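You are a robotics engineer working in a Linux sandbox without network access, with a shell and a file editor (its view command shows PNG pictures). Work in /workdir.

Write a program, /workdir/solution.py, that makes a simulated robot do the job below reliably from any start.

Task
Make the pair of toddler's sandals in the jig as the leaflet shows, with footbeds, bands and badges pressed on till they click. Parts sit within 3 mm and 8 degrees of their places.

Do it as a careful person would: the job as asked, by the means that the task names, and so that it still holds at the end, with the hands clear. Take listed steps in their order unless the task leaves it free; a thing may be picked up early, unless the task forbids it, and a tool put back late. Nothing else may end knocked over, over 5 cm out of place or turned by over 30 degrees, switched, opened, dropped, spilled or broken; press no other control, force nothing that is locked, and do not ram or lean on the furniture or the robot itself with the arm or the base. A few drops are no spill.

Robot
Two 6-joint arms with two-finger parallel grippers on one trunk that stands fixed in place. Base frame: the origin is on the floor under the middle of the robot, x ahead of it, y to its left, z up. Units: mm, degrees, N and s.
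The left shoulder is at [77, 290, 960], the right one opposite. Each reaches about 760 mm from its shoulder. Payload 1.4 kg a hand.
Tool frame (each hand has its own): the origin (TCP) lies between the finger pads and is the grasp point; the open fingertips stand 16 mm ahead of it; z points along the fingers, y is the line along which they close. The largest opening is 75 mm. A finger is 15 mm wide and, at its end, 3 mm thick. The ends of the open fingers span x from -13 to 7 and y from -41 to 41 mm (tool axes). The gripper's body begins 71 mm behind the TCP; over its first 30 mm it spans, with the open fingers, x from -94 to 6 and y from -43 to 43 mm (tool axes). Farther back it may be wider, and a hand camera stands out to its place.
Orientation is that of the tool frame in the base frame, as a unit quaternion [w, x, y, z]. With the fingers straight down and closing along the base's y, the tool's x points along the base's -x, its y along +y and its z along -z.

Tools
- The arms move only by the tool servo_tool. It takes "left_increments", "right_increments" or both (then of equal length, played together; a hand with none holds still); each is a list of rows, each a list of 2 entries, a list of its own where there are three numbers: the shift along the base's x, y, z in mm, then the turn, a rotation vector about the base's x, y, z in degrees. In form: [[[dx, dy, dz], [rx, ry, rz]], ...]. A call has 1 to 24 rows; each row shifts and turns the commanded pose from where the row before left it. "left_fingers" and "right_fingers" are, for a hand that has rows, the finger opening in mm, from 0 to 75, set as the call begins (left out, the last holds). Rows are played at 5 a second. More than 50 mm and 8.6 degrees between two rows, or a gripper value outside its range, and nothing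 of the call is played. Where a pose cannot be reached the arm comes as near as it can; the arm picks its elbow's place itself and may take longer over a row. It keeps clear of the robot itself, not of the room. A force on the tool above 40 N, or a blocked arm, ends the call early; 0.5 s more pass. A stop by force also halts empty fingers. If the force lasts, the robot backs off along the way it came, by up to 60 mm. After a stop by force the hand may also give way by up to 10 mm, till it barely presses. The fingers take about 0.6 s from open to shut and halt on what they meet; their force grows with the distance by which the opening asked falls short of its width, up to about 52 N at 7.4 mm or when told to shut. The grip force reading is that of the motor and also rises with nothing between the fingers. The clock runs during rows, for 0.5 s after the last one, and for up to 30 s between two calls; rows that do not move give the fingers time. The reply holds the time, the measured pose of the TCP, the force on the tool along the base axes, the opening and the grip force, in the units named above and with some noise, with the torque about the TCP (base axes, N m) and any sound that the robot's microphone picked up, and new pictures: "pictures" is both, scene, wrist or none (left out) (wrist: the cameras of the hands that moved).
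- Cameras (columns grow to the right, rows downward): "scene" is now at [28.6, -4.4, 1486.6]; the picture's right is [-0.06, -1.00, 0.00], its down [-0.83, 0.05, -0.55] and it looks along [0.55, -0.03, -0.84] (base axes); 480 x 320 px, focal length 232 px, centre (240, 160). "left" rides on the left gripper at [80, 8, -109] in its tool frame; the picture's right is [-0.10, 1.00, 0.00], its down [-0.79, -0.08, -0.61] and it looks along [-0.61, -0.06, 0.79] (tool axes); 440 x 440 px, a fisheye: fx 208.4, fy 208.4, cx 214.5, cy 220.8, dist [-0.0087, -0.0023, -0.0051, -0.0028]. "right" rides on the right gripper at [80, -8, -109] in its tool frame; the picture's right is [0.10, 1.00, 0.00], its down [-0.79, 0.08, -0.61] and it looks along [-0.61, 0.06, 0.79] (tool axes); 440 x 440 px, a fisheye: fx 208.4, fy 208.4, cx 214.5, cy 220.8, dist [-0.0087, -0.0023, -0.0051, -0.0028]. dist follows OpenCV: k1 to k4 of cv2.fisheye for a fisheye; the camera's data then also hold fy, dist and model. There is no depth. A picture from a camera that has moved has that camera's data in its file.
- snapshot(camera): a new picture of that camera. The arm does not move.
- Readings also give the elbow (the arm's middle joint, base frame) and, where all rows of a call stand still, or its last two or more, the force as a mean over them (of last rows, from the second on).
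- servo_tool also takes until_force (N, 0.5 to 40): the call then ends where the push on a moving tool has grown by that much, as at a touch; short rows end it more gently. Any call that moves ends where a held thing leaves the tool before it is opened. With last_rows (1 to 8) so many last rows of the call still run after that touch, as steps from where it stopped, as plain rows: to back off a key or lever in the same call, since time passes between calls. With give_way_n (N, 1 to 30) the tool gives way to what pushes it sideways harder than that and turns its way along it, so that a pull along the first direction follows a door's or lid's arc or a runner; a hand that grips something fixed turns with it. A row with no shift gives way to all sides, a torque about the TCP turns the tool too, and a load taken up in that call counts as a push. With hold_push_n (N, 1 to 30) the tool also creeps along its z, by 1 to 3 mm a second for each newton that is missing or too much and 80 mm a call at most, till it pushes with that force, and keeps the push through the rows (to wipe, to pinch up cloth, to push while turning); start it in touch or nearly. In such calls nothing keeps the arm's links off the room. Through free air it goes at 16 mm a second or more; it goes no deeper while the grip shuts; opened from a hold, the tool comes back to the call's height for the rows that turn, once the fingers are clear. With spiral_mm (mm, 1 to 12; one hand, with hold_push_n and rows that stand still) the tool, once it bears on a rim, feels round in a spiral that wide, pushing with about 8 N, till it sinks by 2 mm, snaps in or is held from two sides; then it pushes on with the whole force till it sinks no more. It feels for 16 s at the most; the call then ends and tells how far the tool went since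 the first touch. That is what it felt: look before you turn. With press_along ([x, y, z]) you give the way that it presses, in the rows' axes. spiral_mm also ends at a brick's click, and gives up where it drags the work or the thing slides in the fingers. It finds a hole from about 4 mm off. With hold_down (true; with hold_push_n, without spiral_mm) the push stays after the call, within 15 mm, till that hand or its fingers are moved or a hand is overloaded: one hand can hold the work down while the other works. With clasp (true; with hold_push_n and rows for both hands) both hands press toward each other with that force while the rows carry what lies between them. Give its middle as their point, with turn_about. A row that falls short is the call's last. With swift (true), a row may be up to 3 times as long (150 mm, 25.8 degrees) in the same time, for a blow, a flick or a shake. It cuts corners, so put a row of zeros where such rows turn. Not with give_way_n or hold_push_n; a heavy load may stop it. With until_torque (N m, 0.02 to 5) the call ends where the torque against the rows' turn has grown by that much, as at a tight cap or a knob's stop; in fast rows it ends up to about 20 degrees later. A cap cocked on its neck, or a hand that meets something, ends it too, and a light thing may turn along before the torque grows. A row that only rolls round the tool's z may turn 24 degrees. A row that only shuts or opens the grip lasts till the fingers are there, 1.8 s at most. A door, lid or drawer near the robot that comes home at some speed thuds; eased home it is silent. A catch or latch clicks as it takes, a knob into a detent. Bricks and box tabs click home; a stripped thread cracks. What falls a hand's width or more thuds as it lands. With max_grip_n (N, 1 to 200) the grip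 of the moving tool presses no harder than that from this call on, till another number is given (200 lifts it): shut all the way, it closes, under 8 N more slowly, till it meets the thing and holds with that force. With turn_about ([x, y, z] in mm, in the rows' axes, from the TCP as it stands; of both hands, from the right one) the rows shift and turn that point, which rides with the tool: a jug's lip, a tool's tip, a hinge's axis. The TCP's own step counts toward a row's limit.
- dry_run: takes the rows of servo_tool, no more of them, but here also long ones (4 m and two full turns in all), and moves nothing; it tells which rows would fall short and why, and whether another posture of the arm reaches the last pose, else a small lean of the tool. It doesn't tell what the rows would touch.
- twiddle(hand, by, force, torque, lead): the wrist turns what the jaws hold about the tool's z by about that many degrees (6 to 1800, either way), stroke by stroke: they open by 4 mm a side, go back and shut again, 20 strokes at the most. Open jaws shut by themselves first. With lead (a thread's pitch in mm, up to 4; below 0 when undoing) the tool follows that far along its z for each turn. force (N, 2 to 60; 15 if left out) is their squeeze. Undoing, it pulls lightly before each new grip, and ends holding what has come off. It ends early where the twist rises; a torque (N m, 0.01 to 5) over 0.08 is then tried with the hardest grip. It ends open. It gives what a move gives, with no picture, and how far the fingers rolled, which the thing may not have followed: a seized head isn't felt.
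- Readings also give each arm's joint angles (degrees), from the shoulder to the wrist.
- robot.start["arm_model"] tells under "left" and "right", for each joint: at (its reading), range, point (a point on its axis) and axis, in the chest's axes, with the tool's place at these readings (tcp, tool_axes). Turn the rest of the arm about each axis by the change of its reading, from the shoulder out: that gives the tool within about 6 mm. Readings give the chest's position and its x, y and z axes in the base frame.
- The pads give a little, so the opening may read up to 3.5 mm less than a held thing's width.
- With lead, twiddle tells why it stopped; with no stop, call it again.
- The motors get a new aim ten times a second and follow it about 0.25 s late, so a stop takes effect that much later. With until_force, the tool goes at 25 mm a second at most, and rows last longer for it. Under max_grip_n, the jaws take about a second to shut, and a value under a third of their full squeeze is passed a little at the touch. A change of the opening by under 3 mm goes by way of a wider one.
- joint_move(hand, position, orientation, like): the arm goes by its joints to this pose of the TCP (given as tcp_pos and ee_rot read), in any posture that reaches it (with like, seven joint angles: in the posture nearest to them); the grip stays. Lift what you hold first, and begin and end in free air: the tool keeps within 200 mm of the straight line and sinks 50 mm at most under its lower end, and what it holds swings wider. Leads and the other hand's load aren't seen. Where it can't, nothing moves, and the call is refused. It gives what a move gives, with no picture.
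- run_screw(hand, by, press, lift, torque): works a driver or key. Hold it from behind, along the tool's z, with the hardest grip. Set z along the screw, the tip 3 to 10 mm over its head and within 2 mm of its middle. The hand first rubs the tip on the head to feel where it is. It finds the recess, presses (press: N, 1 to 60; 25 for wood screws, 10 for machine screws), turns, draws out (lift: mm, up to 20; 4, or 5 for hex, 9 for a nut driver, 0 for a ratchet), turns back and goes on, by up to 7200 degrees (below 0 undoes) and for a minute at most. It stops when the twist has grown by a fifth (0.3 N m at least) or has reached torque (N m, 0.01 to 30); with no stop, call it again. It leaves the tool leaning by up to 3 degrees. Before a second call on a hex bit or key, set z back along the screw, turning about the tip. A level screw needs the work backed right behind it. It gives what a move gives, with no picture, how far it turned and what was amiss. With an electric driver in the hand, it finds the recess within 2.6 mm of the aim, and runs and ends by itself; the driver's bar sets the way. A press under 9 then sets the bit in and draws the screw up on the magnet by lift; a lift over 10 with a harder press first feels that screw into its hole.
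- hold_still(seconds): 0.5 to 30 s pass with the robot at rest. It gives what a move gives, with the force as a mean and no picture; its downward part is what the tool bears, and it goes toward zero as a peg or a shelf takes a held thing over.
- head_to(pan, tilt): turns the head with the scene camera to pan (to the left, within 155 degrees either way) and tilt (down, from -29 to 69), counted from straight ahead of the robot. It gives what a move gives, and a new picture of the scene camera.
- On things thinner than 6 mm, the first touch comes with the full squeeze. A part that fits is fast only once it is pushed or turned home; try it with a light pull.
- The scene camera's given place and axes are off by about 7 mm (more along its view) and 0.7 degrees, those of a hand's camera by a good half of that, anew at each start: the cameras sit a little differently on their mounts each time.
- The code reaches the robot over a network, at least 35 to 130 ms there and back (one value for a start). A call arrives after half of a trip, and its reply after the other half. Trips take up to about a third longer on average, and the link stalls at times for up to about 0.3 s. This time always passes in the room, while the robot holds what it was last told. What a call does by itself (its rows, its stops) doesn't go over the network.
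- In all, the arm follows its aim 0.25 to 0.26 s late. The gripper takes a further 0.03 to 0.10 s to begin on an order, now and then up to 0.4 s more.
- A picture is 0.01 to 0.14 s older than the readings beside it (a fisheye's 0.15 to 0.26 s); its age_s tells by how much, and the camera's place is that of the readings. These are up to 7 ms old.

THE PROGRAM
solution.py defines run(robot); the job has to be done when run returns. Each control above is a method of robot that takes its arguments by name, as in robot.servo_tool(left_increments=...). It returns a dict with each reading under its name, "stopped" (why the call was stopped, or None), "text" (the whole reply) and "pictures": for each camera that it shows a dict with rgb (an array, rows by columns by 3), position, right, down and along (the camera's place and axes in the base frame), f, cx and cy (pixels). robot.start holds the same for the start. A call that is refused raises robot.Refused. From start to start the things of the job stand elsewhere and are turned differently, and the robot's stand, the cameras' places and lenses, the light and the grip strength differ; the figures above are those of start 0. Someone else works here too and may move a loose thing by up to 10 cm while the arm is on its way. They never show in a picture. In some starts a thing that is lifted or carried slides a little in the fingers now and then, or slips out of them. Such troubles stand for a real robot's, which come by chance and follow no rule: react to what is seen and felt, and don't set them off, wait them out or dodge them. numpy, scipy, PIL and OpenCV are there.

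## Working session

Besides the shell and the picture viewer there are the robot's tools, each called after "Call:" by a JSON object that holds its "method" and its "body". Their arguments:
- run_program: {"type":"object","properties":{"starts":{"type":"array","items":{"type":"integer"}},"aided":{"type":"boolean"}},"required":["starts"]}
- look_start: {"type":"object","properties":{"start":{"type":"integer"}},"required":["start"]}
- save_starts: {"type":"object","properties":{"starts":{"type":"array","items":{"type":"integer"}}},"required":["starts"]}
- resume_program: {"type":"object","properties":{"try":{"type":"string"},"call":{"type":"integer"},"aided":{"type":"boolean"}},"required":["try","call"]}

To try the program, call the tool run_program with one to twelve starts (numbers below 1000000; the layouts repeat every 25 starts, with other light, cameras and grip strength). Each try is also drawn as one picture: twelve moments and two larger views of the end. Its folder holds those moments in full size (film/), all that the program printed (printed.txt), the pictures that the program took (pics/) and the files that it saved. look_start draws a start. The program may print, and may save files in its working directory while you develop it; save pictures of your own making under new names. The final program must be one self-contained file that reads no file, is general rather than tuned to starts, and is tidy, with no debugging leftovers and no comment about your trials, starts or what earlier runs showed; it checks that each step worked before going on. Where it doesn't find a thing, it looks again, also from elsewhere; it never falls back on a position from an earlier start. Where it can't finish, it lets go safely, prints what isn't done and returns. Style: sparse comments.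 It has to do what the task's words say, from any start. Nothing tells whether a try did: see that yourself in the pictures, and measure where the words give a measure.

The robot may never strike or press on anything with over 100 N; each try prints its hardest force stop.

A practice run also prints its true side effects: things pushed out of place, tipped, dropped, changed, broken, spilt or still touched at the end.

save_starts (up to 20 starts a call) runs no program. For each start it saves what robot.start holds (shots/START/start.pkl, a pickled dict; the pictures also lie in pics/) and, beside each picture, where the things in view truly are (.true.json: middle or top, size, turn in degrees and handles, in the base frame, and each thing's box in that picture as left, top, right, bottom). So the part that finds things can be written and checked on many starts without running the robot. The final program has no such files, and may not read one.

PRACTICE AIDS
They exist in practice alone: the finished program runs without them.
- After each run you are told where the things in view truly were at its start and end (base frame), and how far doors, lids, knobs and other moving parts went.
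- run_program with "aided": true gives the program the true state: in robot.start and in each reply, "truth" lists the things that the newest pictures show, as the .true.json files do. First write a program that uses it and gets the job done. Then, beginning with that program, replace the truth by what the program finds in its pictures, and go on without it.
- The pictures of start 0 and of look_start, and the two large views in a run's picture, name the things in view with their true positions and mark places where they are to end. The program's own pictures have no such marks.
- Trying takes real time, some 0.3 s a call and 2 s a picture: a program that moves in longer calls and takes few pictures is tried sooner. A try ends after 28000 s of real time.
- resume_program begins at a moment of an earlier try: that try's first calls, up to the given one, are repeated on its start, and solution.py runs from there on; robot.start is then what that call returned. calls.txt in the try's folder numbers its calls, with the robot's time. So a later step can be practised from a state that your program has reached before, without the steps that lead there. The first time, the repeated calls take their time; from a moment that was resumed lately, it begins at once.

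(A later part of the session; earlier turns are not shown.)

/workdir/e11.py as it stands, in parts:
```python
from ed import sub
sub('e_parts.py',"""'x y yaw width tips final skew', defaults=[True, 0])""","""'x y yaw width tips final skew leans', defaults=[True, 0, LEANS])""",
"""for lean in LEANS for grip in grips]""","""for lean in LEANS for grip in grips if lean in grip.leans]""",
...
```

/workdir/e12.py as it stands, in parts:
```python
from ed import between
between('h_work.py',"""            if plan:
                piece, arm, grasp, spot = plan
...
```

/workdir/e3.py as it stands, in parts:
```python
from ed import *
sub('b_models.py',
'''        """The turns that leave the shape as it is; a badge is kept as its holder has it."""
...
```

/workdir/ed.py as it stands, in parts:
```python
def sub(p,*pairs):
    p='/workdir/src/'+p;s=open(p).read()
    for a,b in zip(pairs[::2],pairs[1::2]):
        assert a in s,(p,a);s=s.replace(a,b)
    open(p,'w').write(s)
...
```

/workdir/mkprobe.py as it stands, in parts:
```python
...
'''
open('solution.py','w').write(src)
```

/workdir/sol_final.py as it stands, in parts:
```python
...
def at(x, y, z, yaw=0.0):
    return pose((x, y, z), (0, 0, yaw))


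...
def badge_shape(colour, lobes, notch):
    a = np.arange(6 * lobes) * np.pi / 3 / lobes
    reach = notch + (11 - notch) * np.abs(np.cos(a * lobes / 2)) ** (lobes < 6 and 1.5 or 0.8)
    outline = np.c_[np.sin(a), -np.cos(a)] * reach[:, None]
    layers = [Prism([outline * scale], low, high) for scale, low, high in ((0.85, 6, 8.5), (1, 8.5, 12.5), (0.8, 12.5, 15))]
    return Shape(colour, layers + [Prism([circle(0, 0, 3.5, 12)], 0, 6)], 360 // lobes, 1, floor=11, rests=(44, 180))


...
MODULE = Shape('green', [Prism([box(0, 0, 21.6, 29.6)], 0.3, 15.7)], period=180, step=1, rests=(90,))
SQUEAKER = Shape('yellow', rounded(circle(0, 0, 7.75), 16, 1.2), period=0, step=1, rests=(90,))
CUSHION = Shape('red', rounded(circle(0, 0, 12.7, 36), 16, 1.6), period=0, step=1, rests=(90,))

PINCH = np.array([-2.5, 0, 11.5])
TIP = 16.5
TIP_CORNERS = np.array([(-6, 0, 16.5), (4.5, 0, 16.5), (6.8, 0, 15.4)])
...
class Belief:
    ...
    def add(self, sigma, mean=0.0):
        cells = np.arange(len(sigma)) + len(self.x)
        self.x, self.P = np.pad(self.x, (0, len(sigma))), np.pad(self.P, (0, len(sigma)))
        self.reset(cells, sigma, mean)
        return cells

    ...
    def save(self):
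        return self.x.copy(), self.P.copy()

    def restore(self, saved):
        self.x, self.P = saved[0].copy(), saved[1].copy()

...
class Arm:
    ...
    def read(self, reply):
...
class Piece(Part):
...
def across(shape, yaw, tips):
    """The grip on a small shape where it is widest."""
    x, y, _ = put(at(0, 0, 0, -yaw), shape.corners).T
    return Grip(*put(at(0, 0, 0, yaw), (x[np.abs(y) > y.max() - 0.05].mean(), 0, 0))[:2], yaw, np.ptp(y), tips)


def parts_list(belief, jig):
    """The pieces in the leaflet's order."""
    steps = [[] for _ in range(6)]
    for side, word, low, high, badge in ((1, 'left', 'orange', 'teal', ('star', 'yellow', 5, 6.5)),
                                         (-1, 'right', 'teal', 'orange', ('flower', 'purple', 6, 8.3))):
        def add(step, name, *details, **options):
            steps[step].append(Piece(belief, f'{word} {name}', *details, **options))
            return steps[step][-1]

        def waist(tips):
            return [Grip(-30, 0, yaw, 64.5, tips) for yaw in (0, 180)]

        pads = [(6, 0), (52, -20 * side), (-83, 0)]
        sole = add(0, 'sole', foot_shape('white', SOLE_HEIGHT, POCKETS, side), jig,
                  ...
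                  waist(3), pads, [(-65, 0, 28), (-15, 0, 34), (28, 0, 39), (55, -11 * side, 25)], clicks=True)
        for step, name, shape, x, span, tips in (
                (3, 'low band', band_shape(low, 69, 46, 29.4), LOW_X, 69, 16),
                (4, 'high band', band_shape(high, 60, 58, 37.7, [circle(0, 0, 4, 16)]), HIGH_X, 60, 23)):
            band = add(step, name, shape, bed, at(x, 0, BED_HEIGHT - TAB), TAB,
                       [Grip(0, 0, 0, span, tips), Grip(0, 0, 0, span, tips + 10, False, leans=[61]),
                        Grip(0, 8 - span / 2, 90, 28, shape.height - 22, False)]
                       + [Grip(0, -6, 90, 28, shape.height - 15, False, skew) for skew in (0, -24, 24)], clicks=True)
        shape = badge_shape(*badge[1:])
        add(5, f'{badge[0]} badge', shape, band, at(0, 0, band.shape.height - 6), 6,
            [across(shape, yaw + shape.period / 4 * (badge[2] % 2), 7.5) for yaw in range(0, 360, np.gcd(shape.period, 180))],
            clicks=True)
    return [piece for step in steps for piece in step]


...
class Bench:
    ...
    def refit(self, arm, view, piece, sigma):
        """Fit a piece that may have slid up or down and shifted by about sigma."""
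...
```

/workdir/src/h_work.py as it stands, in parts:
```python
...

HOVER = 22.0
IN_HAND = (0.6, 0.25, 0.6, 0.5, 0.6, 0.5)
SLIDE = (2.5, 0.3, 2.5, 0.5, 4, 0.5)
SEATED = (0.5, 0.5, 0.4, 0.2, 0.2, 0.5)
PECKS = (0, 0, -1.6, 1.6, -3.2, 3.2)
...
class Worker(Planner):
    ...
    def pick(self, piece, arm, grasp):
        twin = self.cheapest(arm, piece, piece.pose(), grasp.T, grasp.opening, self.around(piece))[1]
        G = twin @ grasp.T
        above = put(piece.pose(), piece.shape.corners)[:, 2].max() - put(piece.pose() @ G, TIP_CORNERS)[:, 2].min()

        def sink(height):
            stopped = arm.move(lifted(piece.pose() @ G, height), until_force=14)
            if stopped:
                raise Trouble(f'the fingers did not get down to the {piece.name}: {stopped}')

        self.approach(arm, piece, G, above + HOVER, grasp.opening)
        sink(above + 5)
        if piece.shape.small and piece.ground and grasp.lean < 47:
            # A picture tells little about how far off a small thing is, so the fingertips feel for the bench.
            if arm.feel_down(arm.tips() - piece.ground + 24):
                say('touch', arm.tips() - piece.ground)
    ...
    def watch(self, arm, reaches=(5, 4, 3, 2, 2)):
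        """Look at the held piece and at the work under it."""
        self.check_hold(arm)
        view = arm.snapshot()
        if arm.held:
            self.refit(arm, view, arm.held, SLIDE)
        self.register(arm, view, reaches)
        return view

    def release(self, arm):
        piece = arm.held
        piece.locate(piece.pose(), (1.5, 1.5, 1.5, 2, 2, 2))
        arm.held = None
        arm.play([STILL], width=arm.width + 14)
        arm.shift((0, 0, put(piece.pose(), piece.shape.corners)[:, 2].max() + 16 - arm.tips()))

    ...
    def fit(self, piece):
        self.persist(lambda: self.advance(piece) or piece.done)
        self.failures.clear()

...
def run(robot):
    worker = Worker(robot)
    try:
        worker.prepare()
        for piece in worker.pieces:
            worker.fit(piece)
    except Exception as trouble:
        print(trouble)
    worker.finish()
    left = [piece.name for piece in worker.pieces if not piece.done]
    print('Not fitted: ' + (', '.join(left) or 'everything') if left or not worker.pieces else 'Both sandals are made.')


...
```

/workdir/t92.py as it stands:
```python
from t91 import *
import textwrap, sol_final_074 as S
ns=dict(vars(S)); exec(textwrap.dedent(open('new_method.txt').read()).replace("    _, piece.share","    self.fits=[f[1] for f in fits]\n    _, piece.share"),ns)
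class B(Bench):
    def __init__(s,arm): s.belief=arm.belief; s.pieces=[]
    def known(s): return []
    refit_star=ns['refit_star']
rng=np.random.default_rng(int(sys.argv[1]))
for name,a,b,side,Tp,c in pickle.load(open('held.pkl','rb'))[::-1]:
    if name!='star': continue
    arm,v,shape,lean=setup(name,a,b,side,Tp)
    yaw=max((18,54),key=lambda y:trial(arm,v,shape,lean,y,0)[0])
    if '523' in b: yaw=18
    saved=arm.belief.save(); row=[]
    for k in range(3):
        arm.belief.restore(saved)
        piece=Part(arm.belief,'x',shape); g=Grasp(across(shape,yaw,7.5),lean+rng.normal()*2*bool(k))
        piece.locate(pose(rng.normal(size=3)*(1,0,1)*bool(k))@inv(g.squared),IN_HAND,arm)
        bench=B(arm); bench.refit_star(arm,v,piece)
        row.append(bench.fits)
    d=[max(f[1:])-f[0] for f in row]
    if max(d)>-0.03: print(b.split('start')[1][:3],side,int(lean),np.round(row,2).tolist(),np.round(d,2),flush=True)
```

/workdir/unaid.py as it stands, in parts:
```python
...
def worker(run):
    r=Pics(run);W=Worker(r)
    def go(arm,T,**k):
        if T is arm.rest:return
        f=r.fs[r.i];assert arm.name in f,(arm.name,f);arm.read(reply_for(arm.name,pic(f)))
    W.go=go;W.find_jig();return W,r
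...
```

```bash
cd /workdir && cat > new_method.txt <<'E'
    def refit_star(self, arm, view, piece):
        """Fit a star that the pads may have turned, either way, till two of its points lie against one of them."""
        saved, gripped, fits = self.belief.save(), piece.base, []
        for spin in (0, piece.shape.period / 4, -piece.shape.period / 4):
            piece.base, piece.share = gripped @ at(0, 0, 0, spin), None
            self.belief.restore(saved)
            self.refit(arm, view, piece, SLIDE)
            fits.append((piece.share, piece.base, self.belief.save()))
        piece.share, piece.base, best = max(fits, key=lambda fit: fit[0])
        self.belief.restore(best)

E
sed -i 's/"    _, piece.share","    self.fits=\[f\[1\] for f in fits\]\\n    _, piece.share"/"    piece.share, piece.base, best","    self.fits=[f[0] for f in fits]\\n    piece.share, piece.base, best"/; s/for name,a,b,side,Tp,c in pickle.load(open(.held.pkl.,.rb.))\[::-1\]:/for name,a,b,side,Tp,c in pickle.load(open("held.pkl","rb"))[::-1][:2]*4:/' t92.py && python3 t92.py 1
cat > e21.py <<'E'
from ed import *
sub('h_work.py',
"""        if arm.held:
            self.refit(arm, view, arm.held, SLIDE)
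""",
"""        if arm.held and arm.held.share is None and arm.held.shape is STAR and arm.holding < arm.grasp.width - FLAT_HOLD:
            self.refit_star(arm, view, arm.held)
        elif arm.held:
            self.refit(arm, view, arm.held, SLIDE)
""",
"    def release(self, arm):\n", open('new_method.txt').read()+"    def release(self, arm):\n",
"HOVER = 22.0\n","HOVER = 22.0\n# A star that reads this much narrower than across its tips no longer sits as it was taken.\nFLAT_HOLD = 1.5\n")
sub('b_models.py',"period=0, step=1, rests=(90,))\n\nPINCH","period=0, step=1, rests=(90,))\nSTAR = badge_shape('yellow', 5, 6.5)\nFLOWER = badge_shape('purple', 6, 8.3)\n\nPINCH")
sub('e_parts.py',
"""    for side, word, low, high, badge in ((1, 'left', 'orange', 'teal', ('star', 'yellow', 5, 6.5)),
                                         (-1, 'right', 'teal', 'orange', ('flower', 'purple', 6, 8.3))):
""",
"""    for side, word, low, high, motif, badge in ((1, 'left', 'orange', 'teal', 'star', STAR),
                                                (-1, 'right', 'teal', 'orange', 'flower', FLOWER)):
""",
"""        shape = badge_shape(*badge[1:])
        add(5, f'{badge[0]} badge', shape, band, at(0, 0, band.shape.height - 6), 6,
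            [across(shape, yaw + shape.period / 4 * (badge[2] % 2), 7.5) for yaw in range(0, 360, np.gcd(shape.period, 180))],
""",
"""        add(5, f'{motif} badge', badge, band, at(0, 0, band.shape.height - 6), 6,
            [across(badge, yaw + badge.period / 4 * (badge is STAR), 7.5) for yaw in range(0, 360, np.gcd(badge.period, 180))],
""")
E
python3 final.py >/dev/null; cmp sol_final.py sol_final_074.py && echo "src == 074" && python3 e21.py && python3 final.py && diff sol_final_074.py sol_final.py; python3 -c "
from sol_final import *
print(across(STAR,18,7.5))"
```

```text
523 1 21 [[0.5, 0.67, 0.45], [0.52, 0.72, 0.41], [0.47, 0.68, 0.46]] [0.18 0.21 0.21]
523 1 21 [[0.5, 0.67, 0.45], [0.49, 0.7, 0.39], [0.48, 0.67, 0.48]] [0.18 0.21 0.19]
523 1 21 [[0.5, 0.67, 0.45], [0.43, 0.69, 0.4], [0.56, 0.69, 0.52]] [0.18 0.26 0.14]
523 1 21 [[0.5, 0.67, 0.45], [0.58, 0.66, 0.54], [0.5, 0.7, 0.42]] [0.18 0.09 0.2 ]
src == 074
unused ['_'] ['run']
long [] 2115
356a357,358
> STAR = badge_shape('yellow', 5, 6.5)
> FLOWER = badge_shape('purple', 6, 8.3)
1108,1109c1110,1111
<     for side, word, low, high, badge in ((1, 'left', 'orange', 'teal', ('star', 'yellow', 5, 6.5)),
<                                          (-1, 'right', 'teal', 'orange', ('flower', 'purple', 6, 8.3))):
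---
>     for side, word, low, high, motif, badge in ((1, 'left', 'orange', 'teal', 'star', STAR),
>                                                 (-1, 'right', 'teal', 'orange', 'flower', FLOWER)):
1133,1135c1135,1136
<         shape = badge_shape(*badge[1:])
<         add(5, f'{badge[0]} badge', shape, band, at(0, 0, band.shape.height - 6), 6,
<             [across(shape, yaw + shape.period / 4 * (badge[2] % 2), 7.5) for yaw in range(0, 360, np.gcd(shape.period, 180))],
---
>         add(5, f'{motif} badge', badge, band, at(0, 0, band.shape.height - 6), 6,
>             [across(badge, yaw + badge.period / 4 * (badge is STAR), 7.5) for yaw in range(0, 360, np.gcd(badge.period, 180))],
1738a1740,1741
> # A star that reads this much narrower than across its tips no longer sits as it was taken.
> FLAT_HOLD = 1.5
1827c1830,1832
<         if arm.held:
---
>         if arm.held and arm.held.share is None and arm.held.shape is STAR and arm.holding < arm.grasp.width - FLAT_HOLD:
>             self.refit_star(arm, view, arm.held)
>         elif arm.held:
1830a1836,1846
> 
>     def refit_star(self, arm, view, piece):
>         """Fit a star that the pads may have turned, either way, till two of its points lie against one of them."""
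>         saved, gripped, fits = self.belief.save(), piece.base, []
>         for spin in (0, piece.shape.period / 4, -piece.shape.period / 4):
>             piece.base, piece.share = gripped @ at(0, 0, 0, spin), None
>             self.belief.restore(saved)
>             self.refit(arm, view, piece, SLIDE)
>             fits.append((piece.share, piece.base, self.belief.save()))
>         piece.share, piece.base, best = max(fits, key=lambda fit: fit[0])
>         self.belief.restore(best)
Grip(x=np.float64(-3.2328188876086017), y=np.float64(-1.0504065309377888), yaw=18, width=np.float64(20.92324335849338), tips=7.5, final=True, skew=0, leans=(12, 20, 4, 28, -5, 34, 40, 45, -14, 49, -24, 55, -33, 61, 67))
```

```bash
cd /workdir && cat > e22.py <<'E'
from ed import *
sub('h_work.py',
"""        if arm.held and arm.held.share is None and arm.held.shape is STAR and arm.holding < arm.grasp.width - FLAT_HOLD:
""","""        if arm.held and arm.held.shape is STAR and arm.held.base is arm.gripped and arm.width < arm.grasp.width - FLAT_HOLD:
""",
"""        saved, gripped, fits = self.belief.save(), piece.base, []""","""        saved, fits = self.belief.save(), []""",
"piece.base, piece.share = gripped @ at","piece.base, piece.share = arm.gripped @ at")
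E
python3 e22.py && python3 final.py && python3 - <<'E'
s=open('sol_final.py').read()
def rep(a,b):
    global s
    assert s.count(a)==1,a
    s=s.replace(a,b)
rep("        G = twin @ grasp.T\n        above","""        G = twin @ grasp.T
        if piece.shape is STAR and not self.failures:
            turn = 18 if int(arm.robot.start['pictures']['left']['rgb'].sum()) % 2 else -18
            G = twin @ at(0, 0, 0, turn) @ grasp.T
            print('injected', turn, 'lean', grasp.lean, arm.name)
        above""")
rep("        piece.share, piece.base, best = max(fits","        print('width', arm.width, 'fits', np.round([f[0] for f in fits], 2))\n        piece.share, piece.base, best = max(fits")
rep("        for piece in worker.pieces:\n            worker.fit(piece)","        for piece in worker.pieces:\n            if piece.name in ('left sole', 'left footbed', 'left high band', 'left star badge'):\n                worker.fit(piece)")
rep("    print('Not fitted: '","    print('left star badge' not in left) if True else print('Not fitted: '")
open('solution.py','w').write(s)
E
python3 -c "import solution"
```

```text
unused ['_'] ['run']
long [] 2115
```

Call:
{"method": "run_program", "body": {"starts": [530,533,534,537,542,543,545,547], "aided": true}}

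```text
start 530: the program ran to its end; ended at 430 s after 206 calls; force stops 0; side effects: none; picture: runs/078_start530/film.png
truly, at the start (base frame, mm): left sandal sole middle [735.0, 394.0, 752.0], turned 88.0 degrees; heel cushion middle [486.0, 382.0, 748.0], turned -8.0 degrees; squeaker middle [391.0, 232.0, 748.0], turned -13.0 degrees; light module middle [375.0, 400.0, 748.0], turned 103.0 degrees; right sandal sole middle [534.0, -196.0, 752.0], turned -87.0 degrees; heel cushion middle [364.0, -323.0, 748.0], turned 77.0 degrees; squeaker middle [368.0, -427.0, 748.0], turned -30.0 degrees; light module middle [336.0, -227.0, 748.0], turned -26.0 degrees; left sandal footbed middle [574.0, 271.0, 747.0], turned 96.0 degrees; orange low sandal band middle [376.0, 155.0, 763.0], turned 137.0 degrees; teal high sandal band middle [495.0, 160.0, 769.0], turned 115.0 degrees; yellow star badge middle [365.0, -31.0, 759.0], turned -90.0 degrees; right sandal footbed middle [600.0, -325.0, 747.0], turned -88.0 degrees; teal low sandal band middle [423.0, -446.0, 763.0], turned 110.0 degrees; orange high sandal band middle [573.0, -439.0, 769.0], turned -139.0 degrees; purple flower badge middle [365.0, 30.0, 759.0], turned -90.0 degrees
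truly, at the end (base frame, mm): left sandal sole middle [541.0, 62.0, 764.0], turned -90.0 degrees; heel cushion middle [486.0, 382.0, 748.0], turned -8.0 degrees; light module middle [375.0, 400.0, 748.0], turned 103.0 degrees; right sandal sole middle [534.0, -196.0, 752.0], turned -87.0 degrees; heel cushion middle [364.0, -323.0, 748.0], turned 77.0 degrees; squeaker middle [368.0, -427.0, 748.0], turned -30.0 degrees; light module middle [336.0, -227.0, 748.0], turned -26.0 degrees; left sandal footbed middle [541.0, 62.0, 777.0], turned -90.0 degrees; orange low sandal band middle [376.0, 155.0, 763.0], turned 137.0 degrees; teal high sandal band middle [532.0, 62.0, 802.0], turned 89.0 degrees; yellow star badge middle [532.0, 61.0, 832.0], turned -89.0 degrees; right sandal footbed middle [600.0, -325.0, 747.0], turned -88.0 degrees; teal low sandal band middle [423.0, -446.0, 763.0], turned 110.0 degrees; orange high sandal band middle [573.0, -439.0, 769.0], turned -139.0 degrees; sealer handle middle [380.0, -550.0, 751.0], turned -90.0 degrees; timer module middle [377.0, -650.0, 757.0], turned -90.0 degrees
the left footbed has been moved
injected 18 lean 28 left
width 18.9 fits [0.52 0.37 0.93]
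True

start 533: the program ran to its end; ended at 312 s after 152 calls; force stops 0; side effects: none; picture: runs/078_start533/film.png
truly, at the start (base frame, mm): left sandal sole middle [532.0, 149.0, 752.0], turned -93.0 degrees; heel cushion middle [679.0, 67.0, 748.0], turned 138.0 degrees; squeaker middle [431.0, 276.0, 748.0], turned 59.0 degrees; light module middle [352.0, 311.0, 748.0], turned -22.0 degrees; right sandal sole middle [512.0, -229.0, 752.0], turned -89.0 degrees; heel cushion middle [387.0, -217.0, 748.0], turned 144.0 degrees; squeaker middle [341.0, -447.0, 748.0], turned -29.0 degrees; light module middle [508.0, -419.0, 748.0], turned 44.0 degrees; left sandal footbed middle [616.0, 279.0, 747.0], turned -115.0 degrees; orange low sandal band middle [392.0, 132.0, 763.0], turned -172.0 degrees; teal high sandal band middle [653.0, 409.0, 769.0], turned 66.0 degrees; yellow star badge middle [365.0, -81.0, 759.0], turned -90.0 degrees; right sandal footbed middle [569.0, -334.0, 747.0], turned 85.0 degrees; teal low sandal band middle [664.0, -512.0, 763.0], turned -178.0 degrees; orange high sandal band middle [409.0, -375.0, 769.0], turned -132.0 degrees; purple flower badge middle [365.0, -20.0, 759.0], turned -90.0 degrees
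truly, at the end (base frame, mm): left sandal sole middle [541.0, 12.0, 764.0], turned -90.0 degrees; heel cushion middle [679.0, 67.0, 748.0], turned 138.0 degrees; light module middle [352.0, 311.0, 748.0], turned -22.0 degrees; right sandal sole middle [512.0, -229.0, 752.0], turned -89.0 degrees; heel cushion middle [387.0, -217.0, 748.0], turned 144.0 degrees; squeaker middle [341.0, -447.0, 748.0], turned -29.0 degrees; light module middle [508.0, -419.0, 748.0], turned 44.0 degrees; left sandal footbed middle [541.0, 12.0, 777.0], turned -90.0 degrees; orange low sandal band middle [392.0, 132.0, 763.0], turned -172.0 degrees; teal high sandal band middle [532.0, 12.0, 802.0], turned -90.0 degrees; right sandal footbed middle [569.0, -334.0, 747.0], turned 85.0 degrees; teal low sandal band middle [664.0, -512.0, 763.0], turned -178.0 degrees; orange high sandal band middle [409.0, -375.0, 769.0], turned -132.0 degrees; sealer handle middle [380.0, -600.0, 751.0], turned -90.0 degrees; timer module middle [377.0, -700.0, 757.0], turned -90.0 degrees; clamp strip middle [540.0, -577.0, 753.0], turned 0.0 degrees
injected -18 lean 28 right
width 18.6 fits [0.53 0.9  0.57]
True

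start 534: the program ran to its end; ended at 319 s after 150 calls; force stops 0; side effects: none; picture: runs/078_start534/film.png
truly, at the start (base frame, mm): left sandal sole middle [415.0, 137.0, 752.0], turned -94.0 degrees; heel cushion middle [246.0, 144.0, 748.0], turned 59.0 degrees; squeaker middle [297.0, -3.0, 748.0], turned 83.0 degrees; light module middle [285.0, 200.0, 748.0], turned 70.0 degrees; right sandal sole middle [415.0, -311.0, 752.0], turned 96.0 degrees; heel cushion middle [518.0, -520.0, 748.0], turned 138.0 degrees; squeaker middle [299.0, -248.0, 748.0], turned -153.0 degrees; light module middle [264.0, -197.0, 748.0], turned 156.0 degrees; left sandal footbed middle [620.0, 258.0, 747.0], turned -178.0 degrees; orange low sandal band middle [338.0, 324.0, 763.0], turned 104.0 degrees; teal high sandal band middle [419.0, 326.0, 769.0], turned 57.0 degrees; yellow star badge middle [265.0, -131.0, 759.0], turned -90.0 degrees; right sandal footbed middle [548.0, -438.0, 747.0], turned -93.0 degrees; teal low sandal band middle [241.0, -308.0, 763.0], turned 91.0 degrees; orange high sandal band middle [275.0, -432.0, 769.0], turned 138.0 degrees; purple flower badge middle [265.0, -70.0, 759.0], turned -90.0 degrees
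truly, at the end (base frame, mm): left sandal sole middle [442.0, -38.0, 764.0], turned -89.0 degrees; heel cushion middle [246.0, 144.0, 748.0], turned 59.0 degrees; squeaker middle [297.0, -3.0, 748.0], turned 83.0 degrees; light module middle [285.0, 200.0, 748.0], turned 70.0 degrees; right sandal sole middle [415.0, -311.0, 752.0], turned 96.0 degrees; heel cushion middle [518.0, -520.0, 748.0], turned 138.0 degrees; squeaker middle [299.0, -248.0, 748.0], turned -153.0 degrees; light module middle [264.0, -197.0, 748.0], turned 156.0 degrees; left sandal footbed middle [442.0, -38.0, 777.0], turned -89.0 degrees; orange low sandal band middle [338.0, 324.0, 763.0], turned 104.0 degrees; teal high sandal band middle [433.0, -39.0, 802.0], turned 91.0 degrees; right sandal footbed middle [548.0, -438.0, 747.0], turned -93.0 degrees; teal low sandal band middle [241.0, -308.0, 763.0], turned 91.0 degrees; orange high sandal band middle [275.0, -432.0, 769.0], turned 138.0 degrees; sealer handle middle [280.0, -650.0, 751.0], turned -90.0 degrees; clamp strip middle [440.0, -627.0, 753.0], turned 0.0 degrees
injected 18 lean 12 right
width 19.1 fits [0.43 0.42 0.83]
True

start 537: the program ran to its end; ended at 275 s after 137 calls; force stops 0; side effects: none; picture: runs/078_start537/film.png
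truly, at the start (base frame, mm): left sandal sole middle [515.0, 138.0, 752.0], turned -92.0 degrees; heel cushion middle [646.0, 335.0, 748.0], turned 46.0 degrees; squeaker middle [317.0, 369.0, 748.0], turned 131.0 degrees; light module middle [654.0, 282.0, 748.0], turned -42.0 degrees; right sandal sole middle [468.0, -253.0, 752.0], turned 86.0 degrees; heel cushion middle [588.0, -478.0, 748.0], turned 38.0 degrees; squeaker middle [562.0, -433.0, 748.0], turned -156.0 degrees; light module middle [606.0, -283.0, 748.0], turned 29.0 degrees; left sandal footbed middle [464.0, 284.0, 747.0], turned -95.0 degrees; orange low sandal band middle [300.0, 248.0, 763.0], turned -128.0 degrees; teal high sandal band middle [536.0, 384.0, 769.0], turned 108.0 degrees; yellow star badge middle [315.0, -81.0, 759.0], turned -90.0 degrees; right sandal footbed middle [511.0, -353.0, 747.0], turned -90.0 degrees; teal low sandal band middle [314.0, -200.0, 763.0], turned 48.0 degrees; orange high sandal band middle [307.0, -357.0, 769.0], turned -35.0 degrees; purple flower badge middle [315.0, -20.0, 759.0], turned -90.0 degrees
truly, at the end (base frame, mm): left sandal sole middle [491.0, 12.0, 764.0], turned -90.0 degrees; heel cushion middle [646.0, 335.0, 748.0], turned 46.0 degrees; squeaker middle [317.0, 369.0, 748.0], turned 131.0 degrees; light module middle [654.0, 282.0, 748.0], turned -42.0 degrees; right sandal sole middle [468.0, -253.0, 752.0], turned 86.0 degrees; heel cushion middle [588.0, -478.0, 748.0], turned 38.0 degrees; squeaker middle [562.0, -433.0, 748.0], turned -156.0 degrees; light module middle [606.0, -283.0, 748.0], turned 29.0 degrees; left sandal footbed middle [491.0, 12.0, 777.0], turned -90.0 degrees; orange low sandal band middle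 [300.0, 248.0, 763.0], turned -128.0 degrees; teal high sandal band middle [481.0, 12.0, 802.0], turned 91.0 degrees; yellow star badge middle [481.0, 11.0, 832.0], turned -88.0 degrees; right sandal footbed middle [511.0, -353.0, 747.0], turned -90.0 degrees; teal low sandal band middle [314.0, -200.0, 763.0], turned 48.0 degrees; orange high sandal band middle [307.0, -357.0, 769.0], turned -35.0 degrees; purple flower badge middle [315.0, -20.0, 759.0], turned -90.0 degrees
injected 18 lean 20 right
width 18.8 fits [0.53 0.44 0.86]
True

start 542: the program ran to its end; ended at 314 s after 161 calls; force stops 0; side effects: none; picture: runs/078_start542/film.png
truly, at the start (base frame, mm): left sandal sole middle [459.0, 198.0, 752.0], turned 94.0 degrees; heel cushion middle [311.0, 355.0, 748.0], turned -1.0 degrees; squeaker middle [308.0, 450.0, 748.0], turned 80.0 degrees; light module middle [583.0, 452.0, 748.0], turned 88.0 degrees; right sandal sole middle [465.0, -201.0, 752.0], turned 83.0 degrees; heel cushion middle [469.0, -444.0, 748.0], turned 145.0 degrees; squeaker middle [307.0, -364.0, 748.0], turned 129.0 degrees; light module middle [602.0, -328.0, 748.0], turned 70.0 degrees; left sandal footbed middle [512.0, 324.0, 747.0], turned -105.0 degrees; orange low sandal band middle [288.0, 130.0, 763.0], turned -118.0 degrees; teal high sandal band middle [247.0, 263.0, 769.0], turned -84.0 degrees; yellow star badge middle [265.0, -31.0, 759.0], turned -90.0 degrees; right sandal footbed middle [450.0, -311.0, 747.0], turned -92.0 degrees; teal low sandal band middle [366.0, -457.0, 763.0], turned -96.0 degrees; orange high sandal band middle [657.0, -417.0, 769.0], turned 55.0 degrees; purple flower badge middle [265.0, 30.0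, 759.0], turned -90.0 degrees
truly, at the end (base frame, mm): left sandal sole middle [441.0, 61.0, 764.0], turned -90.0 degrees; heel cushion middle [311.0, 355.0, 748.0], turned -1.0 degrees; squeaker middle [308.0, 450.0, 748.0], turned 80.0 degrees; light module middle [583.0, 452.0, 748.0], turned 88.0 degrees; right sandal sole middle [465.0, -201.0, 752.0], turned 83.0 degrees; heel cushion middle [469.0, -444.0, 748.0], turned 145.0 degrees; squeaker middle [307.0, -364.0, 748.0], turned 129.0 degrees; light module middle [602.0, -328.0, 748.0], turned 70.0 degrees; left sandal footbed middle [441.0, 61.0, 777.0], turned -90.0 degrees; orange low sandal band middle [288.0, 130.0, 763.0], turned -118.0 degrees; teal high sandal band middle [431.0, 61.0, 802.0], turned -90.0 degrees; yellow star badge middle [431.0, 60.0, 832.0], turned -89.0 degrees; right sandal footbed middle [450.0, -311.0, 747.0], turned -92.0 degrees; teal low sandal band middle [366.0, -457.0, 763.0], turned -96.0 degrees; orange high sandal band middle [657.0, -417.0, 769.0], turned 55.0 degrees; purple flower badge middle [265.0, 30.0, 759.0], turned -90.0 degrees
injected 18 lean 12 left
width 19.0 fits [0.44 0.62 0.78]
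True

start 543: the program ran to its end; ended at 315 s after 149 calls; force stops 0; side effects: none; picture: runs/078_start543/film.png
truly, at the start (base frame, mm): left sandal sole middle [467.0, 67.0, 752.0], turned 100.0 degrees; heel cushion middle [658.0, 145.0, 748.0], turned -65.0 degrees; squeaker middle [332.0, 111.0, 748.0], turned 70.0 degrees; light module middle [633.0, 342.0, 748.0], turned -71.0 degrees; right sandal sole middle [481.0, -310.0, 752.0], turned 92.0 degrees; heel cushion middle [466.0, -430.0, 748.0], turned 0.0 degrees; squeaker middle [350.0, -447.0, 748.0], turned 83.0 degrees; light module middle [318.0, -366.0, 748.0], turned 29.0 degrees; left sandal footbed middle [470.0, 249.0, 747.0], turned -75.0 degrees; orange low sandal band middle [347.0, 381.0, 763.0], turned -177.0 degrees; teal high sandal band middle [295.0, 260.0, 769.0], turned 99.0 degrees; yellow star badge middle [265.0, -131.0, 759.0], turned -90.0 degrees; right sandal footbed middle [646.0, -444.0, 747.0], turned 76.0 degrees; teal low sandal band middle [289.0, -230.0, 763.0], turned 58.0 degrees; orange high sandal band middle [237.0, -350.0, 769.0], turned -12.0 degrees; purple flower badge middle [265.0, -70.0, 759.0], turned -90.0 degrees
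truly, at the end (base frame, mm): left sandal sole middle [441.0, -38.0, 764.0], turned -90.0 degrees; squeaker middle [332.0, 111.0, 748.0], turned 70.0 degrees; light module middle [633.0, 342.0, 748.0], turned -71.0 degrees; right sandal sole middle [481.0, -310.0, 752.0], turned 92.0 degrees; heel cushion middle [466.0, -430.0, 748.0], turned 0.0 degrees; squeaker middle [350.0, -447.0, 748.0], turned 83.0 degrees; light module middle [318.0, -366.0, 748.0], turned 29.0 degrees; left sandal footbed middle [441.0, -38.0, 777.0], turned -90.0 degrees; orange low sandal band middle [347.0, 381.0, 763.0], turned -177.0 degrees; teal high sandal band middle [431.0, -38.0, 802.0], turned 90.0 degrees; yellow star badge middle [431.0, -39.0, 832.0], turned -90.0 degrees; right sandal footbed middle [646.0, -444.0, 747.0], turned 76.0 degrees; teal low sandal band middle [289.0, -230.0, 763.0], turned 58.0 degrees; orange high sandal band middle [237.0, -350.0, 769.0], turned -12.0 degrees; sealer handle middle [280.0, -650.0, 751.0], turned -90.0 degrees; timer module middle [277.0, -750.0, 757.0], turned -90.0 degrees
injected 18 lean 12 right
width 18.8 fits [0.48 0.35 0.86]
True

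start 545: the program ran to its end; ended at 295 s after 142 calls; force stops 0; side effects: none; picture: runs/078_start545/film.png
truly, at the start (base frame, mm): left sandal sole middle [582.0, 485.0, 752.0], turned -74.0 degrees; heel cushion middle [513.0, 282.0, 748.0], turned -18.0 degrees; squeaker middle [374.0, 458.0, 748.0], turned 155.0 degrees; light module middle [302.0, 266.0, 748.0], turned -102.0 degrees; right sandal sole middle [555.0, -152.0, 752.0], turned -72.0 degrees; heel cushion middle [330.0, -195.0, 748.0], turned 117.0 degrees; squeaker middle [284.0, -329.0, 748.0], turned -23.0 degrees; light module middle [418.0, -276.0, 748.0], turned 126.0 degrees; left sandal footbed middle [503.0, 361.0, 747.0], turned -90.0 degrees; orange low sandal band middle [294.0, 350.0, 763.0], turned 24.0 degrees; teal high sandal band middle [386.0, 203.0, 769.0], turned -115.0 degrees; yellow star badge middle [315.0, 19.0, 759.0], turned -90.0 degrees; right sandal footbed middle [601.0, -322.0, 747.0], turned 108.0 degrees; teal low sandal band middle [428.0, -382.0, 763.0], turned -100.0 degrees; orange high sandal band middle [281.0, 167.0, 769.0], turned -61.0 degrees; purple flower badge middle [315.0, 80.0, 759.0], turned -90.0 degrees
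truly, at the end (base frame, mm): left sandal sole middle [492.0, 112.0, 764.0], turned -90.0 degrees; heel cushion middle [513.0, 282.0, 748.0], turned -18.0 degrees; light module middle [302.0, 266.0, 748.0], turned -102.0 degrees; right sandal sole middle [555.0, -152.0, 752.0], turned -72.0 degrees; heel cushion middle [330.0, -195.0, 748.0], turned 117.0 degrees; squeaker middle [284.0, -329.0, 748.0], turned -23.0 degrees; light module middle [418.0, -276.0, 748.0], turned 126.0 degrees; left sandal footbed middle [492.0, 112.0, 777.0], turned -90.0 degrees; orange low sandal band middle [294.0, 350.0, 763.0], turned 24.0 degrees; teal high sandal band middle [482.0, 112.0, 802.0], turned -91.0 degrees; yellow star badge middle [482.0, 111.0, 832.0], turned -90.0 degrees; right sandal footbed middle [601.0, -322.0, 747.0], turned 108.0 degrees; teal low sandal band middle [428.0, -382.0, 763.0], turned -100.0 degrees; orange high sandal band middle [281.0, 167.0, 769.0], turned -61.0 degrees; purple flower badge middle [315.0, 80.0, 759.0], turned -90.0 degrees; sealer handle middle [330.0, -500.0, 751.0], turned -90.0 degrees
the left footbed has been moved
injected -18 lean 12 left
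width 18.9 fits [0.55 0.9  0.43]
True

start 547: the program ran to its end; ended at 275 s after 142 calls; force stops 0; side effects: none; picture: runs/078_start547/film.png
truly, at the start (base frame, mm): left sandal sole middle [577.0, 198.0, 752.0], turned -95.0 degrees; heel cushion middle [350.0, 295.0, 748.0], turned 94.0 degrees; squeaker middle [406.0, 232.0, 748.0], turned -168.0 degrees; light module middle [342.0, 468.0, 748.0], turned -89.0 degrees; right sandal sole middle [602.0, -206.0, 752.0], turned 53.0 degrees; heel cushion middle [428.0, -393.0, 748.0], turned 52.0 degrees; squeaker middle [386.0, -197.0, 748.0], turned -121.0 degrees; light module middle [345.0, -443.0, 748.0], turned 156.0 degrees; left sandal footbed middle [520.0, 353.0, 747.0], turned -89.0 degrees; orange low sandal band middle [352.0, 157.0, 763.0], turned 69.0 degrees; teal high sandal band middle [525.0, 478.0, 769.0], turned -24.0 degrees; yellow star badge middle [365.0, -31.0, 759.0], turned -90.0 degrees; right sandal footbed middle [693.0, -358.0, 747.0], turned -81.0 degrees; teal low sandal band middle [399.0, -288.0, 763.0], turned -5.0 degrees; orange high sandal band middle [575.0, -463.0, 769.0], turned 15.0 degrees; purple flower badge middle [365.0, 30.0, 759.0], turned -90.0 degrees
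truly, at the end (base frame, mm): left sandal sole middle [542.0, 62.0, 764.0], turned -90.0 degrees; heel cushion middle [350.0, 295.0, 748.0], turned 94.0 degrees; light module middle [342.0, 468.0, 748.0], turned -89.0 degrees; right sandal sole middle [602.0, -206.0, 752.0], turned 53.0 degrees; heel cushion middle [428.0, -393.0, 748.0], turned 52.0 degrees; squeaker middle [386.0, -197.0, 748.0], turned -121.0 degrees; light module middle [345.0, -443.0, 748.0], turned 156.0 degrees; left sandal footbed middle [542.0, 62.0, 777.0], turned -90.0 degrees; orange low sandal band middle [352.0, 157.0, 763.0], turned 69.0 degrees; teal high sandal band middle [533.0, 62.0, 802.0], turned -90.0 degrees; yellow star badge middle [533.0, 60.0, 832.0], turned -89.0 degrees; right sandal footbed middle [693.0, -358.0, 747.0], turned -81.0 degrees; teal low sandal band middle [399.0, -288.0, 763.0], turned -5.0 degrees; orange high sandal band middle [575.0, -463.0, 769.0], turned 15.0 degrees; purple flower badge middle [365.0, 30.0, 759.0], turned -90.0 degrees; sealer handle middle [380.0, -550.0, 751.0], turned -90.0 degrees
injected -18 lean 28 left
width 18.9 fits [0.63 0.84 0.51]
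True
```

```bash
cd /workdir && cp sol_final_074.py solution.py
```

```text
(no output)
```

```bash
cd /workdir && cp sol_final.py sol_final_079.py && cp sol_final.py solution.py && grep -c "print(" solution.py && diff sol_final_074.py solution.py | tail -22; python3 -c "import solution"
```

```text
5
>             [across(badge, yaw + badge.period / 4 * (badge is STAR), 7.5) for yaw in range(0, 360, np.gcd(badge.period, 180))],
1738a1740,1741
> # A star that reads this much narrower than across its tips no longer sits as it was taken.
> FLAT_HOLD = 1.5
1827c1830,1832
<         if arm.held:
---
>         if arm.held and arm.held.shape is STAR and arm.held.base is arm.gripped and arm.width < arm.grasp.width - FLAT_HOLD:
>             self.refit_star(arm, view, arm.held)
>         elif arm.held:
1830a1836,1846
> 
>     def refit_star(self, arm, view, piece):
>         """Fit a star that the pads may have turned, either way, till two of its points lie against one of them."""
>         saved, fits = self.belief.save(), []
>         for spin in (0, piece.shape.period / 4, -piece.shape.period / 4):
>             piece.base, piece.share = arm.gripped @ at(0, 0, 0, spin), None
>             self.belief.restore(saved)
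>             self.refit(arm, view, piece, SLIDE)
>             fits.append((piece.share, piece.base, self.belief.save()))
>         piece.share, piece.base, best = max(fits, key=lambda fit: fit[0])
>         self.belief.restore(best)
```

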